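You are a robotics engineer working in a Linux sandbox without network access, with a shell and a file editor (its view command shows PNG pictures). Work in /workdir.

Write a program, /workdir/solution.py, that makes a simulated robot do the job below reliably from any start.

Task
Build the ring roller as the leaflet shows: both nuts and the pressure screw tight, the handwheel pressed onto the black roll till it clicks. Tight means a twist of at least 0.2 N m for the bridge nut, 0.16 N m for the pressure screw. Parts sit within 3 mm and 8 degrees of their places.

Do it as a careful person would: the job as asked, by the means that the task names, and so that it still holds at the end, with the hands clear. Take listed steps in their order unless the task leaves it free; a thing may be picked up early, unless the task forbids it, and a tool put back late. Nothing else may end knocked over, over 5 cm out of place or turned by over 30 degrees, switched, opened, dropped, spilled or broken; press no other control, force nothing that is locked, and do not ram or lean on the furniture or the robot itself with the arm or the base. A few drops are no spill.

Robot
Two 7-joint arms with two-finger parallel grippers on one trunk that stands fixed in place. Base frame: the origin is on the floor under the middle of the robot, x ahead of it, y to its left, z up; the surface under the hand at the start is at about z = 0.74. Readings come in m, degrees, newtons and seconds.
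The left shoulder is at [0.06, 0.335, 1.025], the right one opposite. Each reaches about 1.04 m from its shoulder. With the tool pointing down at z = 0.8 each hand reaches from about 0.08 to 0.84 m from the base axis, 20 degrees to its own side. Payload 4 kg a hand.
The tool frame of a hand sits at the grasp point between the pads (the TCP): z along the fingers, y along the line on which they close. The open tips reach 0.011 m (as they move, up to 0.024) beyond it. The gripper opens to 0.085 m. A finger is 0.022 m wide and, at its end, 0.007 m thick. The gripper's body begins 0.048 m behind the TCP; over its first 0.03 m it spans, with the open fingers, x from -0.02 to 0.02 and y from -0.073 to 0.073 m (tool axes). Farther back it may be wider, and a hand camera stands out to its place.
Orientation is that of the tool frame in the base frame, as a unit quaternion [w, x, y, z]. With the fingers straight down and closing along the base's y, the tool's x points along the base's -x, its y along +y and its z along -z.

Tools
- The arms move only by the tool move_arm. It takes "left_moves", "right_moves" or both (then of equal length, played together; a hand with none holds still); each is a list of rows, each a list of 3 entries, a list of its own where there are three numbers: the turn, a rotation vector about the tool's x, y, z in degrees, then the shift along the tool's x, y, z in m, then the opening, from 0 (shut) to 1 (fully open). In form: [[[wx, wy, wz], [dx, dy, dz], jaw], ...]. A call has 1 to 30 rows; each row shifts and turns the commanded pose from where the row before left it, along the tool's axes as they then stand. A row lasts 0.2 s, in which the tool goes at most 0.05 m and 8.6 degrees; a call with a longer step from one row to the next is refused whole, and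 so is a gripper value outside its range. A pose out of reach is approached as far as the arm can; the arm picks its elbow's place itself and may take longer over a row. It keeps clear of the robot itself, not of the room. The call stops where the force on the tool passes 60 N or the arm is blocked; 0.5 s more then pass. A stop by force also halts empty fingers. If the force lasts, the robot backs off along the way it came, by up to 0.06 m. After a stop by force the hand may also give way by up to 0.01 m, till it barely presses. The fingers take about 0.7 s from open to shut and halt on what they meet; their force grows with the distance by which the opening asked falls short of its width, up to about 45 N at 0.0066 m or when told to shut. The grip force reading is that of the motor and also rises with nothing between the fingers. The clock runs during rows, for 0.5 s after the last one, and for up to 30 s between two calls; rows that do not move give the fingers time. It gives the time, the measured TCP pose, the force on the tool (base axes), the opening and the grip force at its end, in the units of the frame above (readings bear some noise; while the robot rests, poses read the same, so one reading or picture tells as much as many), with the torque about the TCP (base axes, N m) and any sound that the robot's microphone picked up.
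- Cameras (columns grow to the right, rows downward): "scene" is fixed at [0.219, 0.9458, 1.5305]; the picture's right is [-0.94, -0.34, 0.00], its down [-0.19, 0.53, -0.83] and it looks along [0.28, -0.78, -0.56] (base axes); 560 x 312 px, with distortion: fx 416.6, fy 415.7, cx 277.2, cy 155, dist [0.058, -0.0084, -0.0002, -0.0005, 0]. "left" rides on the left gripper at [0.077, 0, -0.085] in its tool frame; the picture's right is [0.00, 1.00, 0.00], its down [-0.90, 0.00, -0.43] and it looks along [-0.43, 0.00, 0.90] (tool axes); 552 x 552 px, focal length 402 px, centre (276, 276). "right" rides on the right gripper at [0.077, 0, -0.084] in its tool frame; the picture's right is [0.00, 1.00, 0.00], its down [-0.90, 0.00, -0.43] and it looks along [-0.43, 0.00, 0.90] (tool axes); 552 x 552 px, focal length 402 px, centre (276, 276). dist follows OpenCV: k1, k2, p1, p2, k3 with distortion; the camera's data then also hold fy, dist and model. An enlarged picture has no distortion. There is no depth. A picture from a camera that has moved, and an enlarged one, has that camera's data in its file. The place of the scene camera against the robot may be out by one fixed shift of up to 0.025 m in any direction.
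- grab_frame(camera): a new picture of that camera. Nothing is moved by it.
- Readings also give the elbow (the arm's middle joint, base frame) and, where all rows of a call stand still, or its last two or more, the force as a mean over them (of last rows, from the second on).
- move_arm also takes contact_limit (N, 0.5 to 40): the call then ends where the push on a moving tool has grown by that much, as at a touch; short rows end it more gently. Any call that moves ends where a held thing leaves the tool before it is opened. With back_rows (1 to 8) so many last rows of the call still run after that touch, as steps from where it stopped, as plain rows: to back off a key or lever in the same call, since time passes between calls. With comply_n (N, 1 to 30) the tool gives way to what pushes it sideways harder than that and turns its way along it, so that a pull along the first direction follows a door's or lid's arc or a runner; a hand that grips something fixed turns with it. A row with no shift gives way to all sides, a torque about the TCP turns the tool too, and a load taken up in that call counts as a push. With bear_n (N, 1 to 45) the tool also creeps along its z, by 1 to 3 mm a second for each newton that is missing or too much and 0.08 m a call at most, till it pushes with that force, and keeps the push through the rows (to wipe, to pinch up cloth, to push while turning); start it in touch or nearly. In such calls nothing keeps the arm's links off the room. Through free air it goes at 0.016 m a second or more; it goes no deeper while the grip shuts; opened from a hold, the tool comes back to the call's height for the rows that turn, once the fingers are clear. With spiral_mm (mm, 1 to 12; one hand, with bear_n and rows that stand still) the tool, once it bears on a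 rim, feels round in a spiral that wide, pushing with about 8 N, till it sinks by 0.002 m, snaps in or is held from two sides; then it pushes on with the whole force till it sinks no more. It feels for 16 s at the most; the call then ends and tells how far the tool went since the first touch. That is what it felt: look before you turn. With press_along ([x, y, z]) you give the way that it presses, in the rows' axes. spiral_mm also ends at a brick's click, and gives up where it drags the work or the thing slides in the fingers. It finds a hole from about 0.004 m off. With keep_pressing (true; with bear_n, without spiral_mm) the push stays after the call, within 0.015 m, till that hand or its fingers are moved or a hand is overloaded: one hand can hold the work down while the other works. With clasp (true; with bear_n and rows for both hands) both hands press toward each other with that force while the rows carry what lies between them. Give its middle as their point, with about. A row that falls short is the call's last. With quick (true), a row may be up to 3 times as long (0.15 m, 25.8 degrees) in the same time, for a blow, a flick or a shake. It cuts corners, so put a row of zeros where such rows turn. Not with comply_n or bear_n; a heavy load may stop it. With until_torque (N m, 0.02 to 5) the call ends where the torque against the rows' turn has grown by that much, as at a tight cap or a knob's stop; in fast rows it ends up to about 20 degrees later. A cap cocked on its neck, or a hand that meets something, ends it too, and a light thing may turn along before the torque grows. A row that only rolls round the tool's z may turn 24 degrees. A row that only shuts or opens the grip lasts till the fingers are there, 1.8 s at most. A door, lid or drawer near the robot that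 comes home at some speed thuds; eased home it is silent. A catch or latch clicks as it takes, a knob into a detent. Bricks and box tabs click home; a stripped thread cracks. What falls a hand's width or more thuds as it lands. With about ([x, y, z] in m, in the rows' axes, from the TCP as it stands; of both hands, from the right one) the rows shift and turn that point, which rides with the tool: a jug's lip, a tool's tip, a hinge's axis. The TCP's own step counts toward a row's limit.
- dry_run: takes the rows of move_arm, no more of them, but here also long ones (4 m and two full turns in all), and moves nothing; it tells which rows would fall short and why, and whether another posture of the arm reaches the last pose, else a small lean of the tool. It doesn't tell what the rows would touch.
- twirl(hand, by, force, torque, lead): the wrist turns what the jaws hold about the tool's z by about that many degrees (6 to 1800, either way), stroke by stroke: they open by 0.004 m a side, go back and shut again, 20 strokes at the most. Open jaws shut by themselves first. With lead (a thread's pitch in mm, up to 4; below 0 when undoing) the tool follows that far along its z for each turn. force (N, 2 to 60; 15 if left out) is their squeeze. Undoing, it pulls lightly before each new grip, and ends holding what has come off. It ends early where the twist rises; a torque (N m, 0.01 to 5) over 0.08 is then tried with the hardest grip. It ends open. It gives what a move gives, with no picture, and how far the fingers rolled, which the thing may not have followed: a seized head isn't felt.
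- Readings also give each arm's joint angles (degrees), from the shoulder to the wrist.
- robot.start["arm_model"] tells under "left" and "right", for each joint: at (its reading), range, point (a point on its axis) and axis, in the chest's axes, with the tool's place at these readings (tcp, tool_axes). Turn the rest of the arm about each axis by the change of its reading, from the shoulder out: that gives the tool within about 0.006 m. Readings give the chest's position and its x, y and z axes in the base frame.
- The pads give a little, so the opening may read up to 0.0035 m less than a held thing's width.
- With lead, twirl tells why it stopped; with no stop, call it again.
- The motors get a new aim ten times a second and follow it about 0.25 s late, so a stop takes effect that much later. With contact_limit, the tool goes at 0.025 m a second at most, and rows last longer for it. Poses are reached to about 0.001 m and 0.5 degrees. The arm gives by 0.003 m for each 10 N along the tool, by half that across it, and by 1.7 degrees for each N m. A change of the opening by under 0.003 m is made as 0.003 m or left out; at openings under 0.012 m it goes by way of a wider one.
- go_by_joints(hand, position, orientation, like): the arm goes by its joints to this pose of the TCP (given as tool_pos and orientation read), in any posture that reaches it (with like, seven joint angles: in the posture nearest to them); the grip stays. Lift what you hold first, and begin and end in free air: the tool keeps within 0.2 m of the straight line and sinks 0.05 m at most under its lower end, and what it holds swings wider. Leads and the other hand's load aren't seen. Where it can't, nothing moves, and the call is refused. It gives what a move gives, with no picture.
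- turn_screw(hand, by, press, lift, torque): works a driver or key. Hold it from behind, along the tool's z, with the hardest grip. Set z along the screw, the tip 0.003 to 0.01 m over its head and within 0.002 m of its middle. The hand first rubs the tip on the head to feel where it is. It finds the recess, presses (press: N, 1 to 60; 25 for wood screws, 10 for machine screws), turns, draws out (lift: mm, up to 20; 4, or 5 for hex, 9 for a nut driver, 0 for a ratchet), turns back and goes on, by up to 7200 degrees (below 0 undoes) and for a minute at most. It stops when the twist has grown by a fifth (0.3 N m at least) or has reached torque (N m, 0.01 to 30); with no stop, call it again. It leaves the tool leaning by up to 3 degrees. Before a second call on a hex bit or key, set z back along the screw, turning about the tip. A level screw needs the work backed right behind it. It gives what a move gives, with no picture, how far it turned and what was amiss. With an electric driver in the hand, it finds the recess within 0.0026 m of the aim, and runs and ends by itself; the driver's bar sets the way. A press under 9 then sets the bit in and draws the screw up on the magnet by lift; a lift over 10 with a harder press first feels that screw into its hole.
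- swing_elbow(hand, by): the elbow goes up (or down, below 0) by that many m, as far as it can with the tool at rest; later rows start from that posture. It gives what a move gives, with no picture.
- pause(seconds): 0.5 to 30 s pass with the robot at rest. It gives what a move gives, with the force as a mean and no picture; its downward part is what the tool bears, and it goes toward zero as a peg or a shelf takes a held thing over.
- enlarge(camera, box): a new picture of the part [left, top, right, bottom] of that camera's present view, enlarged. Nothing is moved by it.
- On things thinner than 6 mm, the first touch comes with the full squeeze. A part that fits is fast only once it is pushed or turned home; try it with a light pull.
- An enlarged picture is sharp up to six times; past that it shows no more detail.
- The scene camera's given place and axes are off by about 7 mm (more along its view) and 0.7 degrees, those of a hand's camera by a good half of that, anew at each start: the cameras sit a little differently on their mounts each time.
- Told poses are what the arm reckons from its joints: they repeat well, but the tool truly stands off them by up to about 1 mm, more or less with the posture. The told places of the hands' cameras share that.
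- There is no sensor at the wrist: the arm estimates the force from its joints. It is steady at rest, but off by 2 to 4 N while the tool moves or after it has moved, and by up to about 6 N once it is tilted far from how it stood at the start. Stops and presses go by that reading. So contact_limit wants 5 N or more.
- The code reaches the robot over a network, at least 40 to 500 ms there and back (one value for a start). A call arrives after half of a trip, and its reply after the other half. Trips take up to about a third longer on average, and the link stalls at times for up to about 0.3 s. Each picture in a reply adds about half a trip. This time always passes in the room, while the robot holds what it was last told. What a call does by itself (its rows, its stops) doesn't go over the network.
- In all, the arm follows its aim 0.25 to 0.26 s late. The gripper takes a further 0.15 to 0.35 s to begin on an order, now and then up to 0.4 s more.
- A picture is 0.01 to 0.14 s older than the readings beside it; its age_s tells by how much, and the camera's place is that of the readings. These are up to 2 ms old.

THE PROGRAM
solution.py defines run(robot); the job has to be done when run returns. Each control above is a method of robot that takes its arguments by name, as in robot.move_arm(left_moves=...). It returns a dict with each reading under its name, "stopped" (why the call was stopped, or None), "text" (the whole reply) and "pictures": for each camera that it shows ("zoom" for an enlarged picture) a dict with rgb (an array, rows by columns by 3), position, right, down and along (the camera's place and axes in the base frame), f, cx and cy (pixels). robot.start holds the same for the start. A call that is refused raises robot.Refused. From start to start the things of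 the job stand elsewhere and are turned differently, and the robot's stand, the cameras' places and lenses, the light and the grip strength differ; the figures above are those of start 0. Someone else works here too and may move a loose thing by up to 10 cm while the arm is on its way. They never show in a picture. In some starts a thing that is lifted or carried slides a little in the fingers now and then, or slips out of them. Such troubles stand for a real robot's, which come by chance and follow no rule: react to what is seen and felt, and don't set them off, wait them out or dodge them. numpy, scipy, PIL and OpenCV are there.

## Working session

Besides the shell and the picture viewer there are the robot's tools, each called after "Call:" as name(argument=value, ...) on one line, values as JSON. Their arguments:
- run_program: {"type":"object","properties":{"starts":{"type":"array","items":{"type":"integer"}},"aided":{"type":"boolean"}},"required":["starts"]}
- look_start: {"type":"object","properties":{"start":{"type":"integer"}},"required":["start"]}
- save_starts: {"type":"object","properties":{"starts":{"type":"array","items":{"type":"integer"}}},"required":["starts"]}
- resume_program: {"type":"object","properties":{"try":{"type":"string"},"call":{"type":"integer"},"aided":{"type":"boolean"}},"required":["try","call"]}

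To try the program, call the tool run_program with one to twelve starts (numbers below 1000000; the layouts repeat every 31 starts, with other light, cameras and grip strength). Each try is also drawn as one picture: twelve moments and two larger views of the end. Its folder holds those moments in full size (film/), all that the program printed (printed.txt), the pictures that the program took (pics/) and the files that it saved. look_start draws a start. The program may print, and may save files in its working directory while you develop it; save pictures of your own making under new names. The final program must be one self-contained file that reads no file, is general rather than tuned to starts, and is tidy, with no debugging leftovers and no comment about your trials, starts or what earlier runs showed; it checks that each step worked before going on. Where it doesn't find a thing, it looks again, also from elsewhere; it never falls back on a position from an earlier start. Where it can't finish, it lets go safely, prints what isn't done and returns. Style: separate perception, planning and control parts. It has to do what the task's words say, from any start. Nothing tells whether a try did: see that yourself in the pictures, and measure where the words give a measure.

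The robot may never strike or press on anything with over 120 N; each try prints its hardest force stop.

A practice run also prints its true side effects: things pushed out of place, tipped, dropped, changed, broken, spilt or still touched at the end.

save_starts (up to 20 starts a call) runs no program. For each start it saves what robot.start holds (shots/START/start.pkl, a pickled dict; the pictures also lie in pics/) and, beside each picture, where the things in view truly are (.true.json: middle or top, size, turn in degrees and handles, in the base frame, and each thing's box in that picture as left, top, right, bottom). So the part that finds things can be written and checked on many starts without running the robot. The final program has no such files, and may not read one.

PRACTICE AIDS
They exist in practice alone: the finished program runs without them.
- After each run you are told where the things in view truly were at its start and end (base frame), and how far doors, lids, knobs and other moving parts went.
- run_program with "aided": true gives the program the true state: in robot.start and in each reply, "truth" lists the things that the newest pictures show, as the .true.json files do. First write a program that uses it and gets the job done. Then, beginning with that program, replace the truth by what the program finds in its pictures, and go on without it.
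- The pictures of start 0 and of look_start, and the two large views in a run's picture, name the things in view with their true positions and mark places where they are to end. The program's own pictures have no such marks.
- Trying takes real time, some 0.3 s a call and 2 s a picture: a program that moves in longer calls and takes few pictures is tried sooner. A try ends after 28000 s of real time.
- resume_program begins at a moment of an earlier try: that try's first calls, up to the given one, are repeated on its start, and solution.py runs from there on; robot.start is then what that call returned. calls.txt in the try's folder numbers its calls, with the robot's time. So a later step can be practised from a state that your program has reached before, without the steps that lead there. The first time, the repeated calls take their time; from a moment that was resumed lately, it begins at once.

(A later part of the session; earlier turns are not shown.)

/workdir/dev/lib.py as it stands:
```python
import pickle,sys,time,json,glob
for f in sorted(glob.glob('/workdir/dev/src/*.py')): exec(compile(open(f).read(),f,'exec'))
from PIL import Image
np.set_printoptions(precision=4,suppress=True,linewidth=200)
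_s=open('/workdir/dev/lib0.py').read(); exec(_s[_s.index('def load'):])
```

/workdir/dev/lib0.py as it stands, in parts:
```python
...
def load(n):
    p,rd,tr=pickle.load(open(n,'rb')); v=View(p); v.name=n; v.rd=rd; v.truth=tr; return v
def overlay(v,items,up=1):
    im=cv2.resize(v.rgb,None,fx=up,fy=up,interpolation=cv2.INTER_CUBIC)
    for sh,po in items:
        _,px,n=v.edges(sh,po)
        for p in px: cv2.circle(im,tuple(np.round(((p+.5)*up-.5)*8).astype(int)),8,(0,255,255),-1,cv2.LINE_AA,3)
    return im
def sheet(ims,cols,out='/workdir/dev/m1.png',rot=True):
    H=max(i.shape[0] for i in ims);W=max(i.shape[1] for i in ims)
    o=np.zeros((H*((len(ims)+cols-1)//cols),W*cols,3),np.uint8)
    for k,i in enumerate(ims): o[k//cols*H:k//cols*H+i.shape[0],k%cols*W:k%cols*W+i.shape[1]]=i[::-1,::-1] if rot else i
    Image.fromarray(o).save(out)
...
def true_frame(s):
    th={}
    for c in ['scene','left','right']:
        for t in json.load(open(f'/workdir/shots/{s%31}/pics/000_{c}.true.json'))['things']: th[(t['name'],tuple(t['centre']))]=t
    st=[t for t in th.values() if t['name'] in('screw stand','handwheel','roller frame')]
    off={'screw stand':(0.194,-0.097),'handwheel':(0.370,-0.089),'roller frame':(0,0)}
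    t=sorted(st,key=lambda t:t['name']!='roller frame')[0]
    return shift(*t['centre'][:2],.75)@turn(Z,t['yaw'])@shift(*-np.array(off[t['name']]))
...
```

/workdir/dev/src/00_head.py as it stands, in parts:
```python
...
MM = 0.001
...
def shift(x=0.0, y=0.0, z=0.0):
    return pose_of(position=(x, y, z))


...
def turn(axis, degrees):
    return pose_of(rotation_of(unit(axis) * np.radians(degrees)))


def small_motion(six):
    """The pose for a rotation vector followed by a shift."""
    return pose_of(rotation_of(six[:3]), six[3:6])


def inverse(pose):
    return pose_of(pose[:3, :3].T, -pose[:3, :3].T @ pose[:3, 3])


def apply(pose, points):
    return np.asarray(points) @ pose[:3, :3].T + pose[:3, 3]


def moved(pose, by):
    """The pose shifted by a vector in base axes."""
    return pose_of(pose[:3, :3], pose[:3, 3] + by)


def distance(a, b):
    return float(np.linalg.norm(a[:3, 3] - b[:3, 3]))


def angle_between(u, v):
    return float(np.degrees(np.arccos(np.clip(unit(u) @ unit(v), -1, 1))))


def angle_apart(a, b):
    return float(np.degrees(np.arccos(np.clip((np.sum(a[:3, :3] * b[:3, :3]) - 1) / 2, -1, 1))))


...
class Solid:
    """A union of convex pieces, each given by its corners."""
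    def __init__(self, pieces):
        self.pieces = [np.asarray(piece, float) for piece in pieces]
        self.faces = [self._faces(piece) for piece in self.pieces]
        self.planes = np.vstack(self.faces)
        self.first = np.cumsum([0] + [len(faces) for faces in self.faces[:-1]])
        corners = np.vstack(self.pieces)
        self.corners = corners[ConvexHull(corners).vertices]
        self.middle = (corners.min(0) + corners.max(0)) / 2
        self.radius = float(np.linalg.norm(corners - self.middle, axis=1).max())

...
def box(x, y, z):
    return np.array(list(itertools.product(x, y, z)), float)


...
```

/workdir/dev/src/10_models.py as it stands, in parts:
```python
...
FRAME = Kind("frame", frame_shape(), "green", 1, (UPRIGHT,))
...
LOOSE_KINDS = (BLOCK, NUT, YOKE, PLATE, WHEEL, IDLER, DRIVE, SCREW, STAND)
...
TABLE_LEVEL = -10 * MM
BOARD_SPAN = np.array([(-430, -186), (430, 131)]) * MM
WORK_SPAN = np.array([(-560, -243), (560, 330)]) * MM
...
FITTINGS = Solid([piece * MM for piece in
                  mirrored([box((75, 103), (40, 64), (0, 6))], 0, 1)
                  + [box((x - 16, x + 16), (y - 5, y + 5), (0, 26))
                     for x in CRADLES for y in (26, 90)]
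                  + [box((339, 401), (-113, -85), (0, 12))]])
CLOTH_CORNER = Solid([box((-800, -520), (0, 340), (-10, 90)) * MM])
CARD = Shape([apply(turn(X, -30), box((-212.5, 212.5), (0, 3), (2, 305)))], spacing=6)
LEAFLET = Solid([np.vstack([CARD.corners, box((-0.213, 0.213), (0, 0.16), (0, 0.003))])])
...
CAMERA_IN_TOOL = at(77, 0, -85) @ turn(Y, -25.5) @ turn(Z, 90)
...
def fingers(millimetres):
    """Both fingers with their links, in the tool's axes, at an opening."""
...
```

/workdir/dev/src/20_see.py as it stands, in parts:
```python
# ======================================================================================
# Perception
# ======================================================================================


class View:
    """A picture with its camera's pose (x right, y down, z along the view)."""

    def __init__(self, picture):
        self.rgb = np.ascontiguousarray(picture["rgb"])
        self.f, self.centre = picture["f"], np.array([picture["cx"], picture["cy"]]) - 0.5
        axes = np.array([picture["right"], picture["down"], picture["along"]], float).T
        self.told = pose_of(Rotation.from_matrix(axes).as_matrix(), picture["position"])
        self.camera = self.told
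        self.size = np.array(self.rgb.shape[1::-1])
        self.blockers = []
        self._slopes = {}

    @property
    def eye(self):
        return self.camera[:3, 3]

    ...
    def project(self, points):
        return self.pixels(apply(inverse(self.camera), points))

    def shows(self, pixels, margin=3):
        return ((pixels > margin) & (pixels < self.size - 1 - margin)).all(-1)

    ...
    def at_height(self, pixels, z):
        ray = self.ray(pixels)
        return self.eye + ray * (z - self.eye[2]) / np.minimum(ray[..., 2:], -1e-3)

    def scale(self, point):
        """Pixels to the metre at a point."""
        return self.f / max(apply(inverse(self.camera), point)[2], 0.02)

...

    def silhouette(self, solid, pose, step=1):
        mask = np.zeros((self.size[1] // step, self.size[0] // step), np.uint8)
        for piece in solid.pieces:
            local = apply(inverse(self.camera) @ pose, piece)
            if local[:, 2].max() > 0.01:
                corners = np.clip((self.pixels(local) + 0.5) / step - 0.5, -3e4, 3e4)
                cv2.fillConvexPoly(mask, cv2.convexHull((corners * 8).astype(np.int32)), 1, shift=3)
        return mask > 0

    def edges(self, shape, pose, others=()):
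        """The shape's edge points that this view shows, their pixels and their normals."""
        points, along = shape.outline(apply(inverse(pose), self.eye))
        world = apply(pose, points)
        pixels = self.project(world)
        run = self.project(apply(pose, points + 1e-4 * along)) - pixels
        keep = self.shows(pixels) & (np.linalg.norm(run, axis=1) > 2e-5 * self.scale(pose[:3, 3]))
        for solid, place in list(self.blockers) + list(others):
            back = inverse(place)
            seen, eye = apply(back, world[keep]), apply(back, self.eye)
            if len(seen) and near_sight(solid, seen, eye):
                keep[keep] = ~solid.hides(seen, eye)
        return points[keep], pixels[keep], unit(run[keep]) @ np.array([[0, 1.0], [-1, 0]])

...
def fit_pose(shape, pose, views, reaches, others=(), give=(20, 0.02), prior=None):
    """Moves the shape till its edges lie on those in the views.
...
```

View /workdir/dev/m1.png

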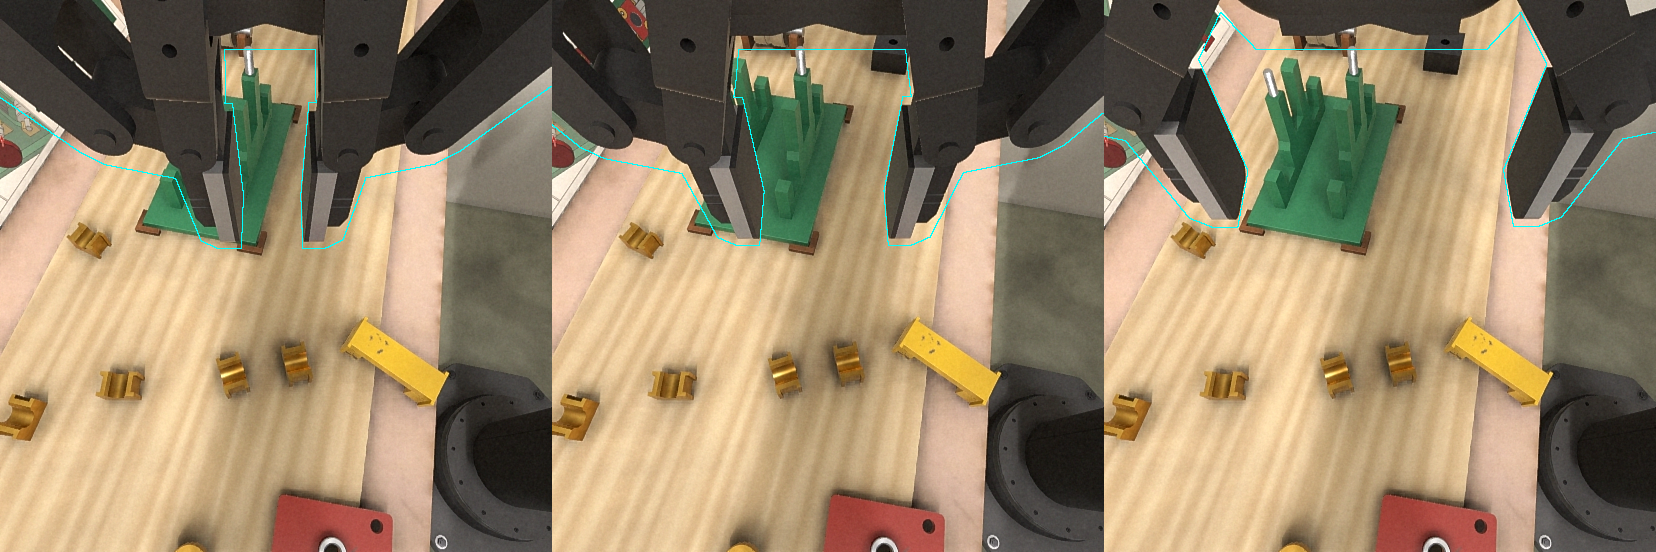

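```bash
cd /workdir; cat > dev/src/25_find.py <<'E'


def tones(view):
    """For each pixel how much redder than green and greener than blue it is, and how light."""
    logs = np.log(cv2.GaussianBlur(view.rgb.astype(np.float32), (0, 0), 1.0) + 8)
    return (logs[..., 0] - logs[..., 1] - view.tint[0], logs[..., 1] - logs[..., 2] - view.tint[1],
            logs.mean(2))


def colour_mask(view, colour):
    red, yellow, light = tones(view)
    if colour == "green":
        return (red < -0.25) & (yellow > 0.2 - 0.2 * (red + 0.6) * (red < -0.6))
    if colour == "yellow":
        return (yellow > 0.5) & (red > -0.1) & (red < 0.9 * yellow)
    if colour == "red":
        return (red > 0.36) & (yellow < 0.12 + 0.3 * red)
    return (red + yellow < 0.18 + 0.1 * (light < 4.2)) & (red > -0.2)


def board_tint(view, origin):
    """The camera's colour cast, from the bare wood before the frame."""
    spots = np.array(list(itertools.product(np.arange(-0.2, 0.2, 0.005),
                                            np.arange(-0.18, 0.12, 0.005), [0])))
    pixels = view.project(apply(origin, spots))
    columns, rows = pixels[view.shows(pixels)].astype(int).T
    red, yellow, light = (tone[rows, columns] for tone in tones(view))
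    wood = (red > 0) & (red < 0.3) & (yellow > 0.15) & (yellow < 0.45) & (light > 4.5)
    if wood.sum() < 100:
        return view.tint
    return view.tint + np.median([red[wood], yellow[wood]], axis=1) - (0.14, 0.27)


def blobs(view, mask, level, least_area):
    """The patches of a mask as (middle pixel, radius in pixels), the largest first."""
    joined = cv2.morphologyEx(mask.astype(np.uint8), cv2.MORPH_OPEN, np.ones((2, 2)))
    joined = cv2.morphologyEx(joined, cv2.MORPH_CLOSE, np.ones((5, 5)))
    _, _, stats, _ = cv2.connectedComponentsWithStats(joined)
    found = []
    for left, top, width, height, area in sorted(stats[1:].tolist(), key=lambda row: -row[4]):
        middle = np.array([left + width / 2, top + height / 2])
        if area > max(least_area * view.scale(view.at_height(middle, level)) ** 2, 30):
            found.append((middle, np.hypot(width, height) / 2))
    return found


def match_outlines(view, likeness, solid, poses, roam):
    """Slides the solid from each pose, level and by up to roam pixels, to where its silhouette
    best covers what looks like it (likeness, 0 to 1). Gives (contrast, pose), best first."""
    middle = apply(poses[0], solid.middle)
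    step = max(1, int(solid.radius * view.scale(middle) / 22))
    size = view.size // step
    small = cv2.resize(likeness[:size[1] * step, :size[0] * step].astype(np.float32), size,
                       interpolation=cv2.INTER_AREA)
    half, roam = int(1.3 * solid.radius * view.scale(middle) / step) + 5, int(roam / step) + 2
    results = []
    for pose in poses:
        middle = apply(pose, solid.middle)
        pixel = view.project(middle)
        corner = np.round(pixel / step).astype(int) - half
        inside = view.silhouette(solid, pose, step, corner, (2 * half, 2 * half))
        ring = (cv2.dilate(inside.astype(np.uint8), np.ones((7, 7))) > 0) & ~inside
        kernel = (inside / max(inside.sum(), 1) - ring / max(ring.sum(), 1)).astype(np.float32)
        area = cv2.warpAffine(small, np.c_[np.eye(2), roam - corner], (2 * (half + roam),) * 2,
                              borderValue=0.3)
        _, contrast, _, best = cv2.minMaxLoc(cv2.matchTemplate(area, kernel, cv2.TM_CCORR))
        there = view.at_height(pixel + (np.array(best) - roam) * step, middle[2])
        results.append((contrast, moved(pose, there - middle)))
    return sorted(results, key=lambda result: -result[0])


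def find_frame(view, level):
    """The frame's rough pose in a view, its y away from the robot, and how well it matches."""
    green = colour_mask(view, "green")
    likeness = np.where(view.covered(), 0.3, green)
    best = 0.0, None
    for middle, radius in blobs(view, green, level, (50 * MM) ** 2)[:4]:
        pose = shift(*view.at_height(middle, level + 0.03)[:2], level)
        for yaws, roam in ((range(0, 180, 12), 0.06), (range(-12, 13, 3), 0.02), ((-2, 0, 2), 0.01)):
            contrast, pose = match_outlines(view, likeness, FRAME.shape,
                                            [pose @ turn(Z, yaw) for yaw in yaws],
                                            roam * view.scale(pose[:3, 3]))[0]
        if contrast > best[0]:
            best = contrast, pose @ turn(Z, 180 * (pose[:2, 1] @ pose[:2, 3] < 0))
    return best


def calibrate(views, pose, mount):
    """Finds how a hand's camera sits on its mount, and the frame's pose, from views of the
    frame that were taken with the hand turned differently. Gives both, and the worst score."""
    def seen_from(view, values, index):
        return inverse(view.told @ mount @ small_motion(values[:6])
                       @ small_motion(values[12 + 6 * index:18 + 6 * index]))

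    looseness = np.r_[np.tile([0.03] * 3 + [0.02] * 3, 2),
                      np.tile([0.003] * 3 + [0.0012] * 3, len(views))]
    sightings, scores = [], []
    for view in views:
        view.camera = view.told @ mount
        seen, score = fit_pose(FRAME.shape, pose, [view], WIDE_SEARCH, give=(3, 0.012))
        points, pixels, normals = view.edges(FRAME.shape, seen)
        sightings.append((view, points, pixels, normals / view.scale(pose[:3, 3]) / MM))
        scores.append(score)

    def misses(values):
        frame = pose @ small_motion(values[6:12])
        return np.concatenate([values / looseness] + [
            np.sum((view.pixels(apply(seen_from(view, values, k) @ frame, points)) - pixels)
                   * normals, 1) for k, (view, points, pixels, normals) in enumerate(sightings)])

    values = least_squares(misses, np.zeros(len(looseness)), x_scale=MM, max_nfev=12).x
    return mount @ small_motion(values[:6]), pose @ small_motion(values[6:12]), min(scores)


def find_leaflet(view, origin):
    """The pose of the leaflet behind the frame, and how well its white card matches."""
    red = tones(view)[0]
    likeness = np.where(view.covered(), 0.3, (red < 0.1) & (view.heights(origin, 0.5) < 0))
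    lower_part = Solid([apply(turn(X, -30), box((-0.2125, 0.2125), (0, 0.003), (0, 0.2)))])
    contrast, pose = 0.0, origin @ shift(0, 0.2, TABLE_LEVEL)
    for yaws, roam in ((range(-20, 21, 4), 0.12), (range(-4, 5, 2), 0.03)):
        contrast, pose = match_outlines(view, likeness, lower_part,
                                        [pose @ turn(Z, yaw) for yaw in yaws],
                                        roam * view.scale(pose[:3, 3]))[0]
    return fit_pose(CARD, pose, [view], WIDE_SEARCH[:-2], give=((0.1, 0.1, 4), (0.02, 0.02, MM)))


def lowest(shape, pose):
    return float(apply(pose, shape.corners)[:, 2].min())


def rested(shape, rotation, spot):
    """The pose of a shape so turned whose middle lies over a spot on a surface."""
    pose = moved(rotation, spot - apply(rotation, shape.middle))
    return moved(pose, Z * (spot[2] - lowest(shape, pose)))


def attitudes(kind, any_way):
    """The rotations in which a part is looked for: its rests, or all round."""
    rests = kind.rests
    if any_way:
        rests = [turn(Y, tilt) @ turn(Z, spin) for tilt in range(20, 180, 23)
                 for spin in range(0, 1 if kind.turned else 180, 30)]
    for rest in rests:
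        upright = abs(rest[2, 2]) > 0.999
        span = 360 if not upright else 1 if kind.turned else 180
        for yaw in range(0, span, 20 if any_way else 12):
            yield turn(Z, yaw) @ rest


def judge(view, likeness, kind, pose, others, reaches):
    """Fits a part from a first guess. Gives a merit from 0 to 1, and the pose."""
    pose, score = fit_pose(kind.shape, pose, [view], reaches, others, give=(25, 0.012))
    inside = view.silhouette(kind.shape, pose)
    width = 2 * int(2 * MM * view.scale(pose[:3, 3])) + 3
    ring = (cv2.dilate(inside.astype(np.uint8), np.ones((width, width))) > 0) & ~inside
    if not inside.any() or not ring.any():
        return 0.0, pose
    return score * float(np.clip(likeness[inside].mean() - 0.6 * likeness[ring].mean(), 0, 1)), pose


def recognise(view, likeness, kinds, spot, roam, others):
    """The part that best explains a patch of colour round a spot: (merit, kind, pose)."""
    best = 0.0, None, None
    for any_way in (False, True):
        guesses = []
        for kind in kinds:
            poses = [rested(kind.shape, rotation, spot) for rotation in attitudes(kind, any_way)]
            matches = match_outlines(view, likeness, kind.shape, poses, roam)
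            guesses += [(contrast, kind, pose) for contrast, pose in matches[:16]]
        guesses.sort(key=lambda guess: -guess[0])
        fits = [judge(view, likeness, kind, pose, others, NEAR_SEARCH[:4]) + (kind,)
                for contrast, kind, pose in guesses[:20] if contrast > max(0.25, guesses[0][0] - 0.2)]
        for _, pose, kind in sorted(fits, key=lambda fit: -fit[0])[:3]:
            merit, pose = judge(view, likeness, kind, pose, others, NEAR_SEARCH[2:])
            if merit > best[0]:
                best = merit, kind, pose
        if best[0] > SURE:
            break
    return best
E
python3 - <<'E'
import re
p='/workdir/dev/src/20_see.py';s=open(p).read()
s=s.replace('''# Perception
# ======================================================================================

''','''# Perception
# ======================================================================================

WIDE_SEARCH = np.array([12, 9, 6, 4, 3, 2, 1.4, 1, 0.7, 0.5]) * MM
NEAR_SEARCH = np.array([3, 2.2, 1.6, 1.2, 0.9, 0.7, 0.5, 0.4]) * MM
SURE, LIKELY = 0.6, 0.35

''')
s=s.replace('''        self.blockers = []
''','''        self.blockers = []
        self.tint = np.zeros(2)
''')
old=s[s.index('    def silhouette'):s.index('    def edges')]
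new='''    def silhouette(self, solid, pose, step=1, corner=(0, 0), size=None):
        """The solid's mask, in the picture shrunk by step, or in a window of that."""
        mask = np.zeros(tuple(self.size // step if size is None else size)[::-1], np.uint8)
        local = apply(inverse(self.camera) @ pose, np.vstack(solid.pieces))
        if local[:, 2].max() > 0.01:
            corners = np.clip((self.pixels(local) + 0.5) / step - 0.5 - corner, -3e4, 3e4)
            for piece in np.split((corners * 8).astype(np.int32), solid.cuts):
                cv2.fillConvexPoly(mask, cv2.convexHull(piece), 1, shift=3)
        return mask > 0

    def covered(self, bodies=(), margin=3):
        """The mask of what the blockers and further bodies cover."""
        mask = np.zeros(self.size[::-1], bool)
        for solid, pose in list(self.blockers) + list(bodies):
            mask |= self.silhouette(solid, pose)
        return cv2.dilate(mask.astype(np.uint8), np.ones((2 * margin + 1,) * 2)) > 0

    def ground(self, origin):
        """For each pixel, the x and y that it shows at the level of the origin, in its axes."""
        pixels = np.dstack(np.meshgrid(*(np.arange(count) for count in self.size)))
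        return apply(inverse(origin), self.at_height(pixels, origin[2, 3]))[..., :2]

'''
s=s.replace(old,new);open(p,'w').write(s)
p='/workdir/dev/src/00_head.py';s=open(p).read()
s=s.replace('''        corners = np.vstack(self.pieces)
''','''        self.cuts = np.cumsum([len(piece) for piece in self.pieces[:-1]], dtype=int)
        corners = np.vstack(self.pieces)
''');open(p,'w').write(s)
p='/workdir/dev/src/25_find.py';s=open(p).read()
s=s.replace("(red < 0.1) & (view.heights(origin, 0.5) < 0))","red < 0.1)");open(p,'w').write(s)
E
cat > dev/t8.py <<'E'
exec(open('/workdir/dev/lib.py').read())
for s in range(31):
    d=pickle.load(open(f'/workdir/shots/{s}/start.pkl','rb'));F=true_frame(s);out=f'{s:2d}'
    t=time.time()
    for c in('scene','left','right'):
        v=View(d['pictures'][c])
        if c!='scene': v.blockers=[(fingers(85),v.told@inverse(CAMERA_IN_TOOL))]
        k,p=find_frame(v,.75)
        out+=f' | {c[0]} {k:.2f} '+(f'{distance(p,F)*1000:4.0f}mm {angle_apart(p,F):3.0f}d' if p is not None else ' '*11)
    print(out,round(time.time()-t,1))
E
python3 dev/t8.py
```

```text
 0 | s 0.85   51mm   3d | l 0.19   31mm  30d | r 0.71    7mm   0d 0.2
 1 | s 0.85    5mm   4d | l 0.47   10mm   0d | r 0.71    2mm   1d 0.2
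 2 | s 0.51   28mm   3d | l 0.63    8mm   5d | r 0.79   10mm   0d 0.2
 3 | s 0.83   27mm   4d | l 0.00             | r 0.85    5mm   1d 0.1
 4 | s 0.88   15mm   1d | l 0.46   12mm   1d | r 0.77    7mm   1d 0.1
 5 | s 0.83   14mm   2d | l 0.29   13mm  13d | r 0.81    7mm   5d 0.1
 6 | s 0.67   27mm   6d | l 0.42  560mm  60d | r 0.83    4mm   0d 0.1
 7 | s 0.53  563mm 116d | l 0.45  574mm  40d | r 0.81    4mm   2d 0.1
 8 | s 0.84   21mm   4d | l 0.38   22mm  19d | r 0.80   11mm   2d 0.1
 9 | s 0.76   14mm   3d | l 0.37  564mm  40d | r 0.82    6mm   2d 0.2
10 | s 0.29  569mm 101d | l 0.32  603mm  53d | r 0.70    2mm   1d 0.1
11 | s 0.84   15mm   3d | l 0.83   10mm   3d | r 0.00             0.1
12 | s 0.87   21mm   3d | l 0.43  642mm 103d | r 0.83    2mm   2d 0.1
13 | s 0.90   24mm   0d | l 0.30   27mm  22d | r 0.79    6mm   0d 0.2
14 | s 0.86   42mm   3d | l 0.81    6mm   1d | r 0.13  114mm  64d 0.1
15 | s 0.76   44mm   3d | l 0.22   26mm  48d | r 0.66   11mm   2d 0.1
16 | s 0.81   91mm   7d | l 0.41  564mm 108d | r 0.75    5mm   5d 0.1
17 | s 0.84   30mm   1d | l 0.36   17mm  43d | r 0.51    6mm   6d 0.1
18 | s 0.84   19mm   2d | l 0.31    5mm   1d | r 0.53    7mm  12d 0.2
19 | s 0.78   28mm   6d | l 0.35   18mm  11d | r 0.84    8mm   1d 0.2
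20 | s 0.00             | l 0.37  614mm 118d | r 0.10  301mm   6d 0.1
21 | s 0.87   16mm   3d | l 0.55    8mm   1d | r 0.70    8mm   2d 0.1
22 | s 0.81   11mm   6d | l 0.72   11mm   0d | r 0.74    9mm   0d 0.1
23 | s 0.83   29mm   4d | l 0.43  567mm 112d | r 0.85    3mm   1d 0.1
24 | s 0.89   46mm   1d | l 0.28  563mm  61d | r 0.81    5mm   3d 0.2
25 | s 0.86   23mm   2d | l 0.32  551mm  16d | r 0.82    7mm   5d 0.2
26 | s 0.83   10mm   4d | l 0.40    6mm   0d | r 0.66    8mm   5d 0.2
27 | s 0.87    3mm   0d | l 0.42    8mm   6d | r 0.81   10mm   0d 0.2
28 | s 0.86    7mm   3d | l 0.00             | r 0.84    3mm   1d 0.1
29 | s 0.87   19mm   3d | l 0.36    6mm   3d | r 0.79   13mm   2d 0.1
30 | s 0.85   15mm   3d | l 0.48    5mm   4d | r 0.80    3mm   1d 0.1
```

```bash
cd /workdir; cat >> dev/src/10_models.py <<'E'


@dataclasses.dataclass(eq=False)
class Part:
    kind: Kind
    pose: np.ndarray
    seat: Seat = None


class Bench:
    """What is known of the bench: the frame, the leaflet and the parts that were found."""

    def __init__(self, origin):
        self.origin = origin
        self.leaflet = None
        self.parts = []

    def host(self, seat):
        """The pose of the thing that the seat belongs to."""
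        if seat.host is FRAME:
            return self.origin
        return next((part.pose for part in self.parts if part.kind is seat.host), None)

    def bodies(self, without=()):
        """Everything that stands on the board and the table, as (solid, pose)."""
        bodies = [(solid, self.origin) for solid in (FRAME.shape, FITTINGS, CLOTH_CORNER)]
        if self.leaflet is not None:
            bodies.append((LEAFLET, self.leaflet))
        return bodies + [(part.kind.shape, part.pose) for part in self.parts if part not in without]

    def missing(self):
        return [kind for kind in LOOSE_KINDS
                if sum(part.kind is kind for part in self.parts) < kind.count]

    def floor(self, point):
        """The spot of the board or the table under a point."""
        local = apply(inverse(self.origin), point)
        on_board = ((local[:2] > BOARD_SPAN[0]) & (local[:2] < BOARD_SPAN[1])).all()
        return apply(self.origin, (*local[:2], 0 if on_board else TABLE_LEVEL))
E
cat >> dev/src/25_find.py <<'E'


def likeness_to(view, colour, bodies):
    """How much each pixel looks like a part of that colour that isn't one of the bodies."""
    mask = colour_mask(view, colour)
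    return np.where(view.covered(), 0.3, np.where(view.covered(bodies, 1), 0.3 * mask, mask))


def strange_patches(view, bench):
    """The patches on the bench that no known thing explains: (colour, point, radius)."""
    ground = view.ground(bench.origin)
    free = ((ground > WORK_SPAN[0]) & (ground < WORK_SPAN[1])).all(2) & ~view.covered(bench.bodies())
    patches = []
    for colour in dict.fromkeys(kind.colour for kind in bench.missing()):
        level = bench.origin[2, 3] + 0.01
        for middle, radius in blobs(view, colour_mask(view, colour) & free, level, (11 * MM) ** 2):
            point = view.at_height(middle, level)
            patches.append((colour, point, radius / view.scale(point)))
    return patches
E
cat > dev/t9.py <<'E'
exec(open('/workdir/dev/lib.py').read())
NAMES={'pressure yoke':'yoke'}
ims=[]
for s in map(int,sys.argv[1:]):
    d=pickle.load(open(f'/workdir/shots/{s}/start.pkl','rb'));F=true_frame(s)
    for c in('left','right'):
        t0=time.time()
        v=View(d['pictures'][c]);v.blockers=[(fingers(85),v.told@inverse(CAMERA_IN_TOOL))]
        b=Bench(F);v.tint=board_tint(v,F)
        L,k=find_leaflet(v,F);b.leaflet=L
        tr=json.load(open(f'/workdir/shots/{s}/pics/000_{c}.true.json'))['things']
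        out=f'{s}{c[0]} leaf {k:.2f}:'
        for col,pt,rad in strange_patches(v,b):
            lk=likeness_to(v,col,b.bodies())
            m,kind,pose=recognise(v,lk,[k for k in LOOSE_KINDS if k.colour==col],b.floor(pt),(rad*.6+.008)*v.scale(pt),b.bodies())
            if kind is None: out+=f' [{col} none]';continue
            ce=apply(pose,kind.shape.middle);t=min(tr,key=lambda t:np.linalg.norm(ce-t['centre']))
            ok=NAMES.get(t['name'],t['name'])==kind.name and np.linalg.norm(ce-t['centre'])<.03
            tl=angle_between(pose[:3,2],Z)
            out+=f" {kind.name.split()[-1]} {m:.2f}"+('' if ok else f' WRONG({t["name"]},{np.linalg.norm(ce-t["centre"])*1000:.0f})')+(f' TILT {tl:.0f}/{t["tilt"]}' if ok and abs(tl-t['tilt'])>8 else '')+','
            if m>LIKELY:b.parts.append(Part(kind,pose))
        print(out,round(time.time()-t0,1))
        ims.append(overlay(v,[(p.kind.shape,p.pose) for p in b.parts]+[(CARD,L)]))
sheet(ims[:12],4)
E
python3 dev/t9.py 0 9 14 20 6 26
```

```text
0l leaf 0.18: yoke 0.50, block 0.44, nut 0.77, block 0.41, nut 0.62, block 0.45, block 0.56, block 0.29, plate 0.79, [grey none] 14.6
0r leaf 0.47: handwheel 0.38, stand 0.63, stand 0.38 WRONG(pressure yoke,148), stand 0.42 WRONG(handwheel,176), screw 0.15 WRONG(idler roll,21), screw 0.18 WRONG(idler roll,4), 9.9
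9l leaf 0.23: yoke 0.47, block 0.55, block 0.57, block 0.49, block 0.37, block 0.45 TILT 86/0, nut 0.65, block 0.44 TILT 67/0, nut 0.68 TILT 46/0, plate 0.72, [grey none] 19.4
9r leaf 0.13: yoke 0.57, block 0.44 TILT 18/31, block 0.51 TILT 98/0, nut 0.55 TILT 33/0, plate 0.68 TILT 180/0, stand 0.46 WRONG(idler roll,151), stand 0.37 WRONG(bearing block,120), [grey none] 13.5
14l leaf 0.92: yoke 0.56, nut 0.75, block 0.46, block 0.47, block 0.43, block 0.48, block 0.53, block 0.46 TILT 157/0, plate 0.73, screw 0.02 WRONG(bridge nut,101), stand 0.73 WRONG(bearing block,136), screw 0.48 WRONG(pressure screw,48), [grey none] [grey none] 25.8
14r leaf 0.23: block 0.20 TILT 44/0, handwheel 0.44, 3.7
20l leaf 0.12: block 0.43 WRONG(pressure yoke,34), block 0.36, block 0.52, plate 0.68 TILT 180/0, [grey none] 7.8
20r leaf 0.11: handwheel 0.22, stand 0.54, screw 0.42, screw 0.23 WRONG(drive roll,9), stand 0.49 WRONG(bearing block,154), roll 0.21, stand 0.20 WRONG(idler roll,6), 13.0
6l leaf 0.20: block 0.45, block 0.38, nut 0.67 TILT 26/180, block 0.47, block 0.45 TILT 8/0, nut 0.68, [yellow none] plate 0.74 TILT 180/0, [grey none] 13.7
6r leaf 0.47: yoke 0.60, block 0.32, nut 0.19 WRONG(bearing block,9), block 0.53 TILT 143/0, stand 0.56, stand 0.29 WRONG(drive roll,13), screw 0.10 WRONG(bearing block,80), roll 0.13, 14.0
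26l leaf 0.32: yoke 0.71, block 0.47 TILT 82/0, block 0.41 TILT 92/0, nut 0.64, block 0.33 TILT 70/0, nut 0.65 TILT 39/0, block 0.36 TILT 43/34, block 0.30 TILT 72/0, block 0.42 TILT 174/0, plate 0.60 TILT 167/11, screw 0.28 WRONG(idler roll,112), [grey none] 17.5
26r leaf 0.15: block 0.48, block 0.41 WRONG(pressure yoke,25), handwheel 0.36, stand 0.26 WRONG(bearing block,133), stand 0.50, screw 0.14 WRONG(drive roll,173), screw 0.25, 12.8
```

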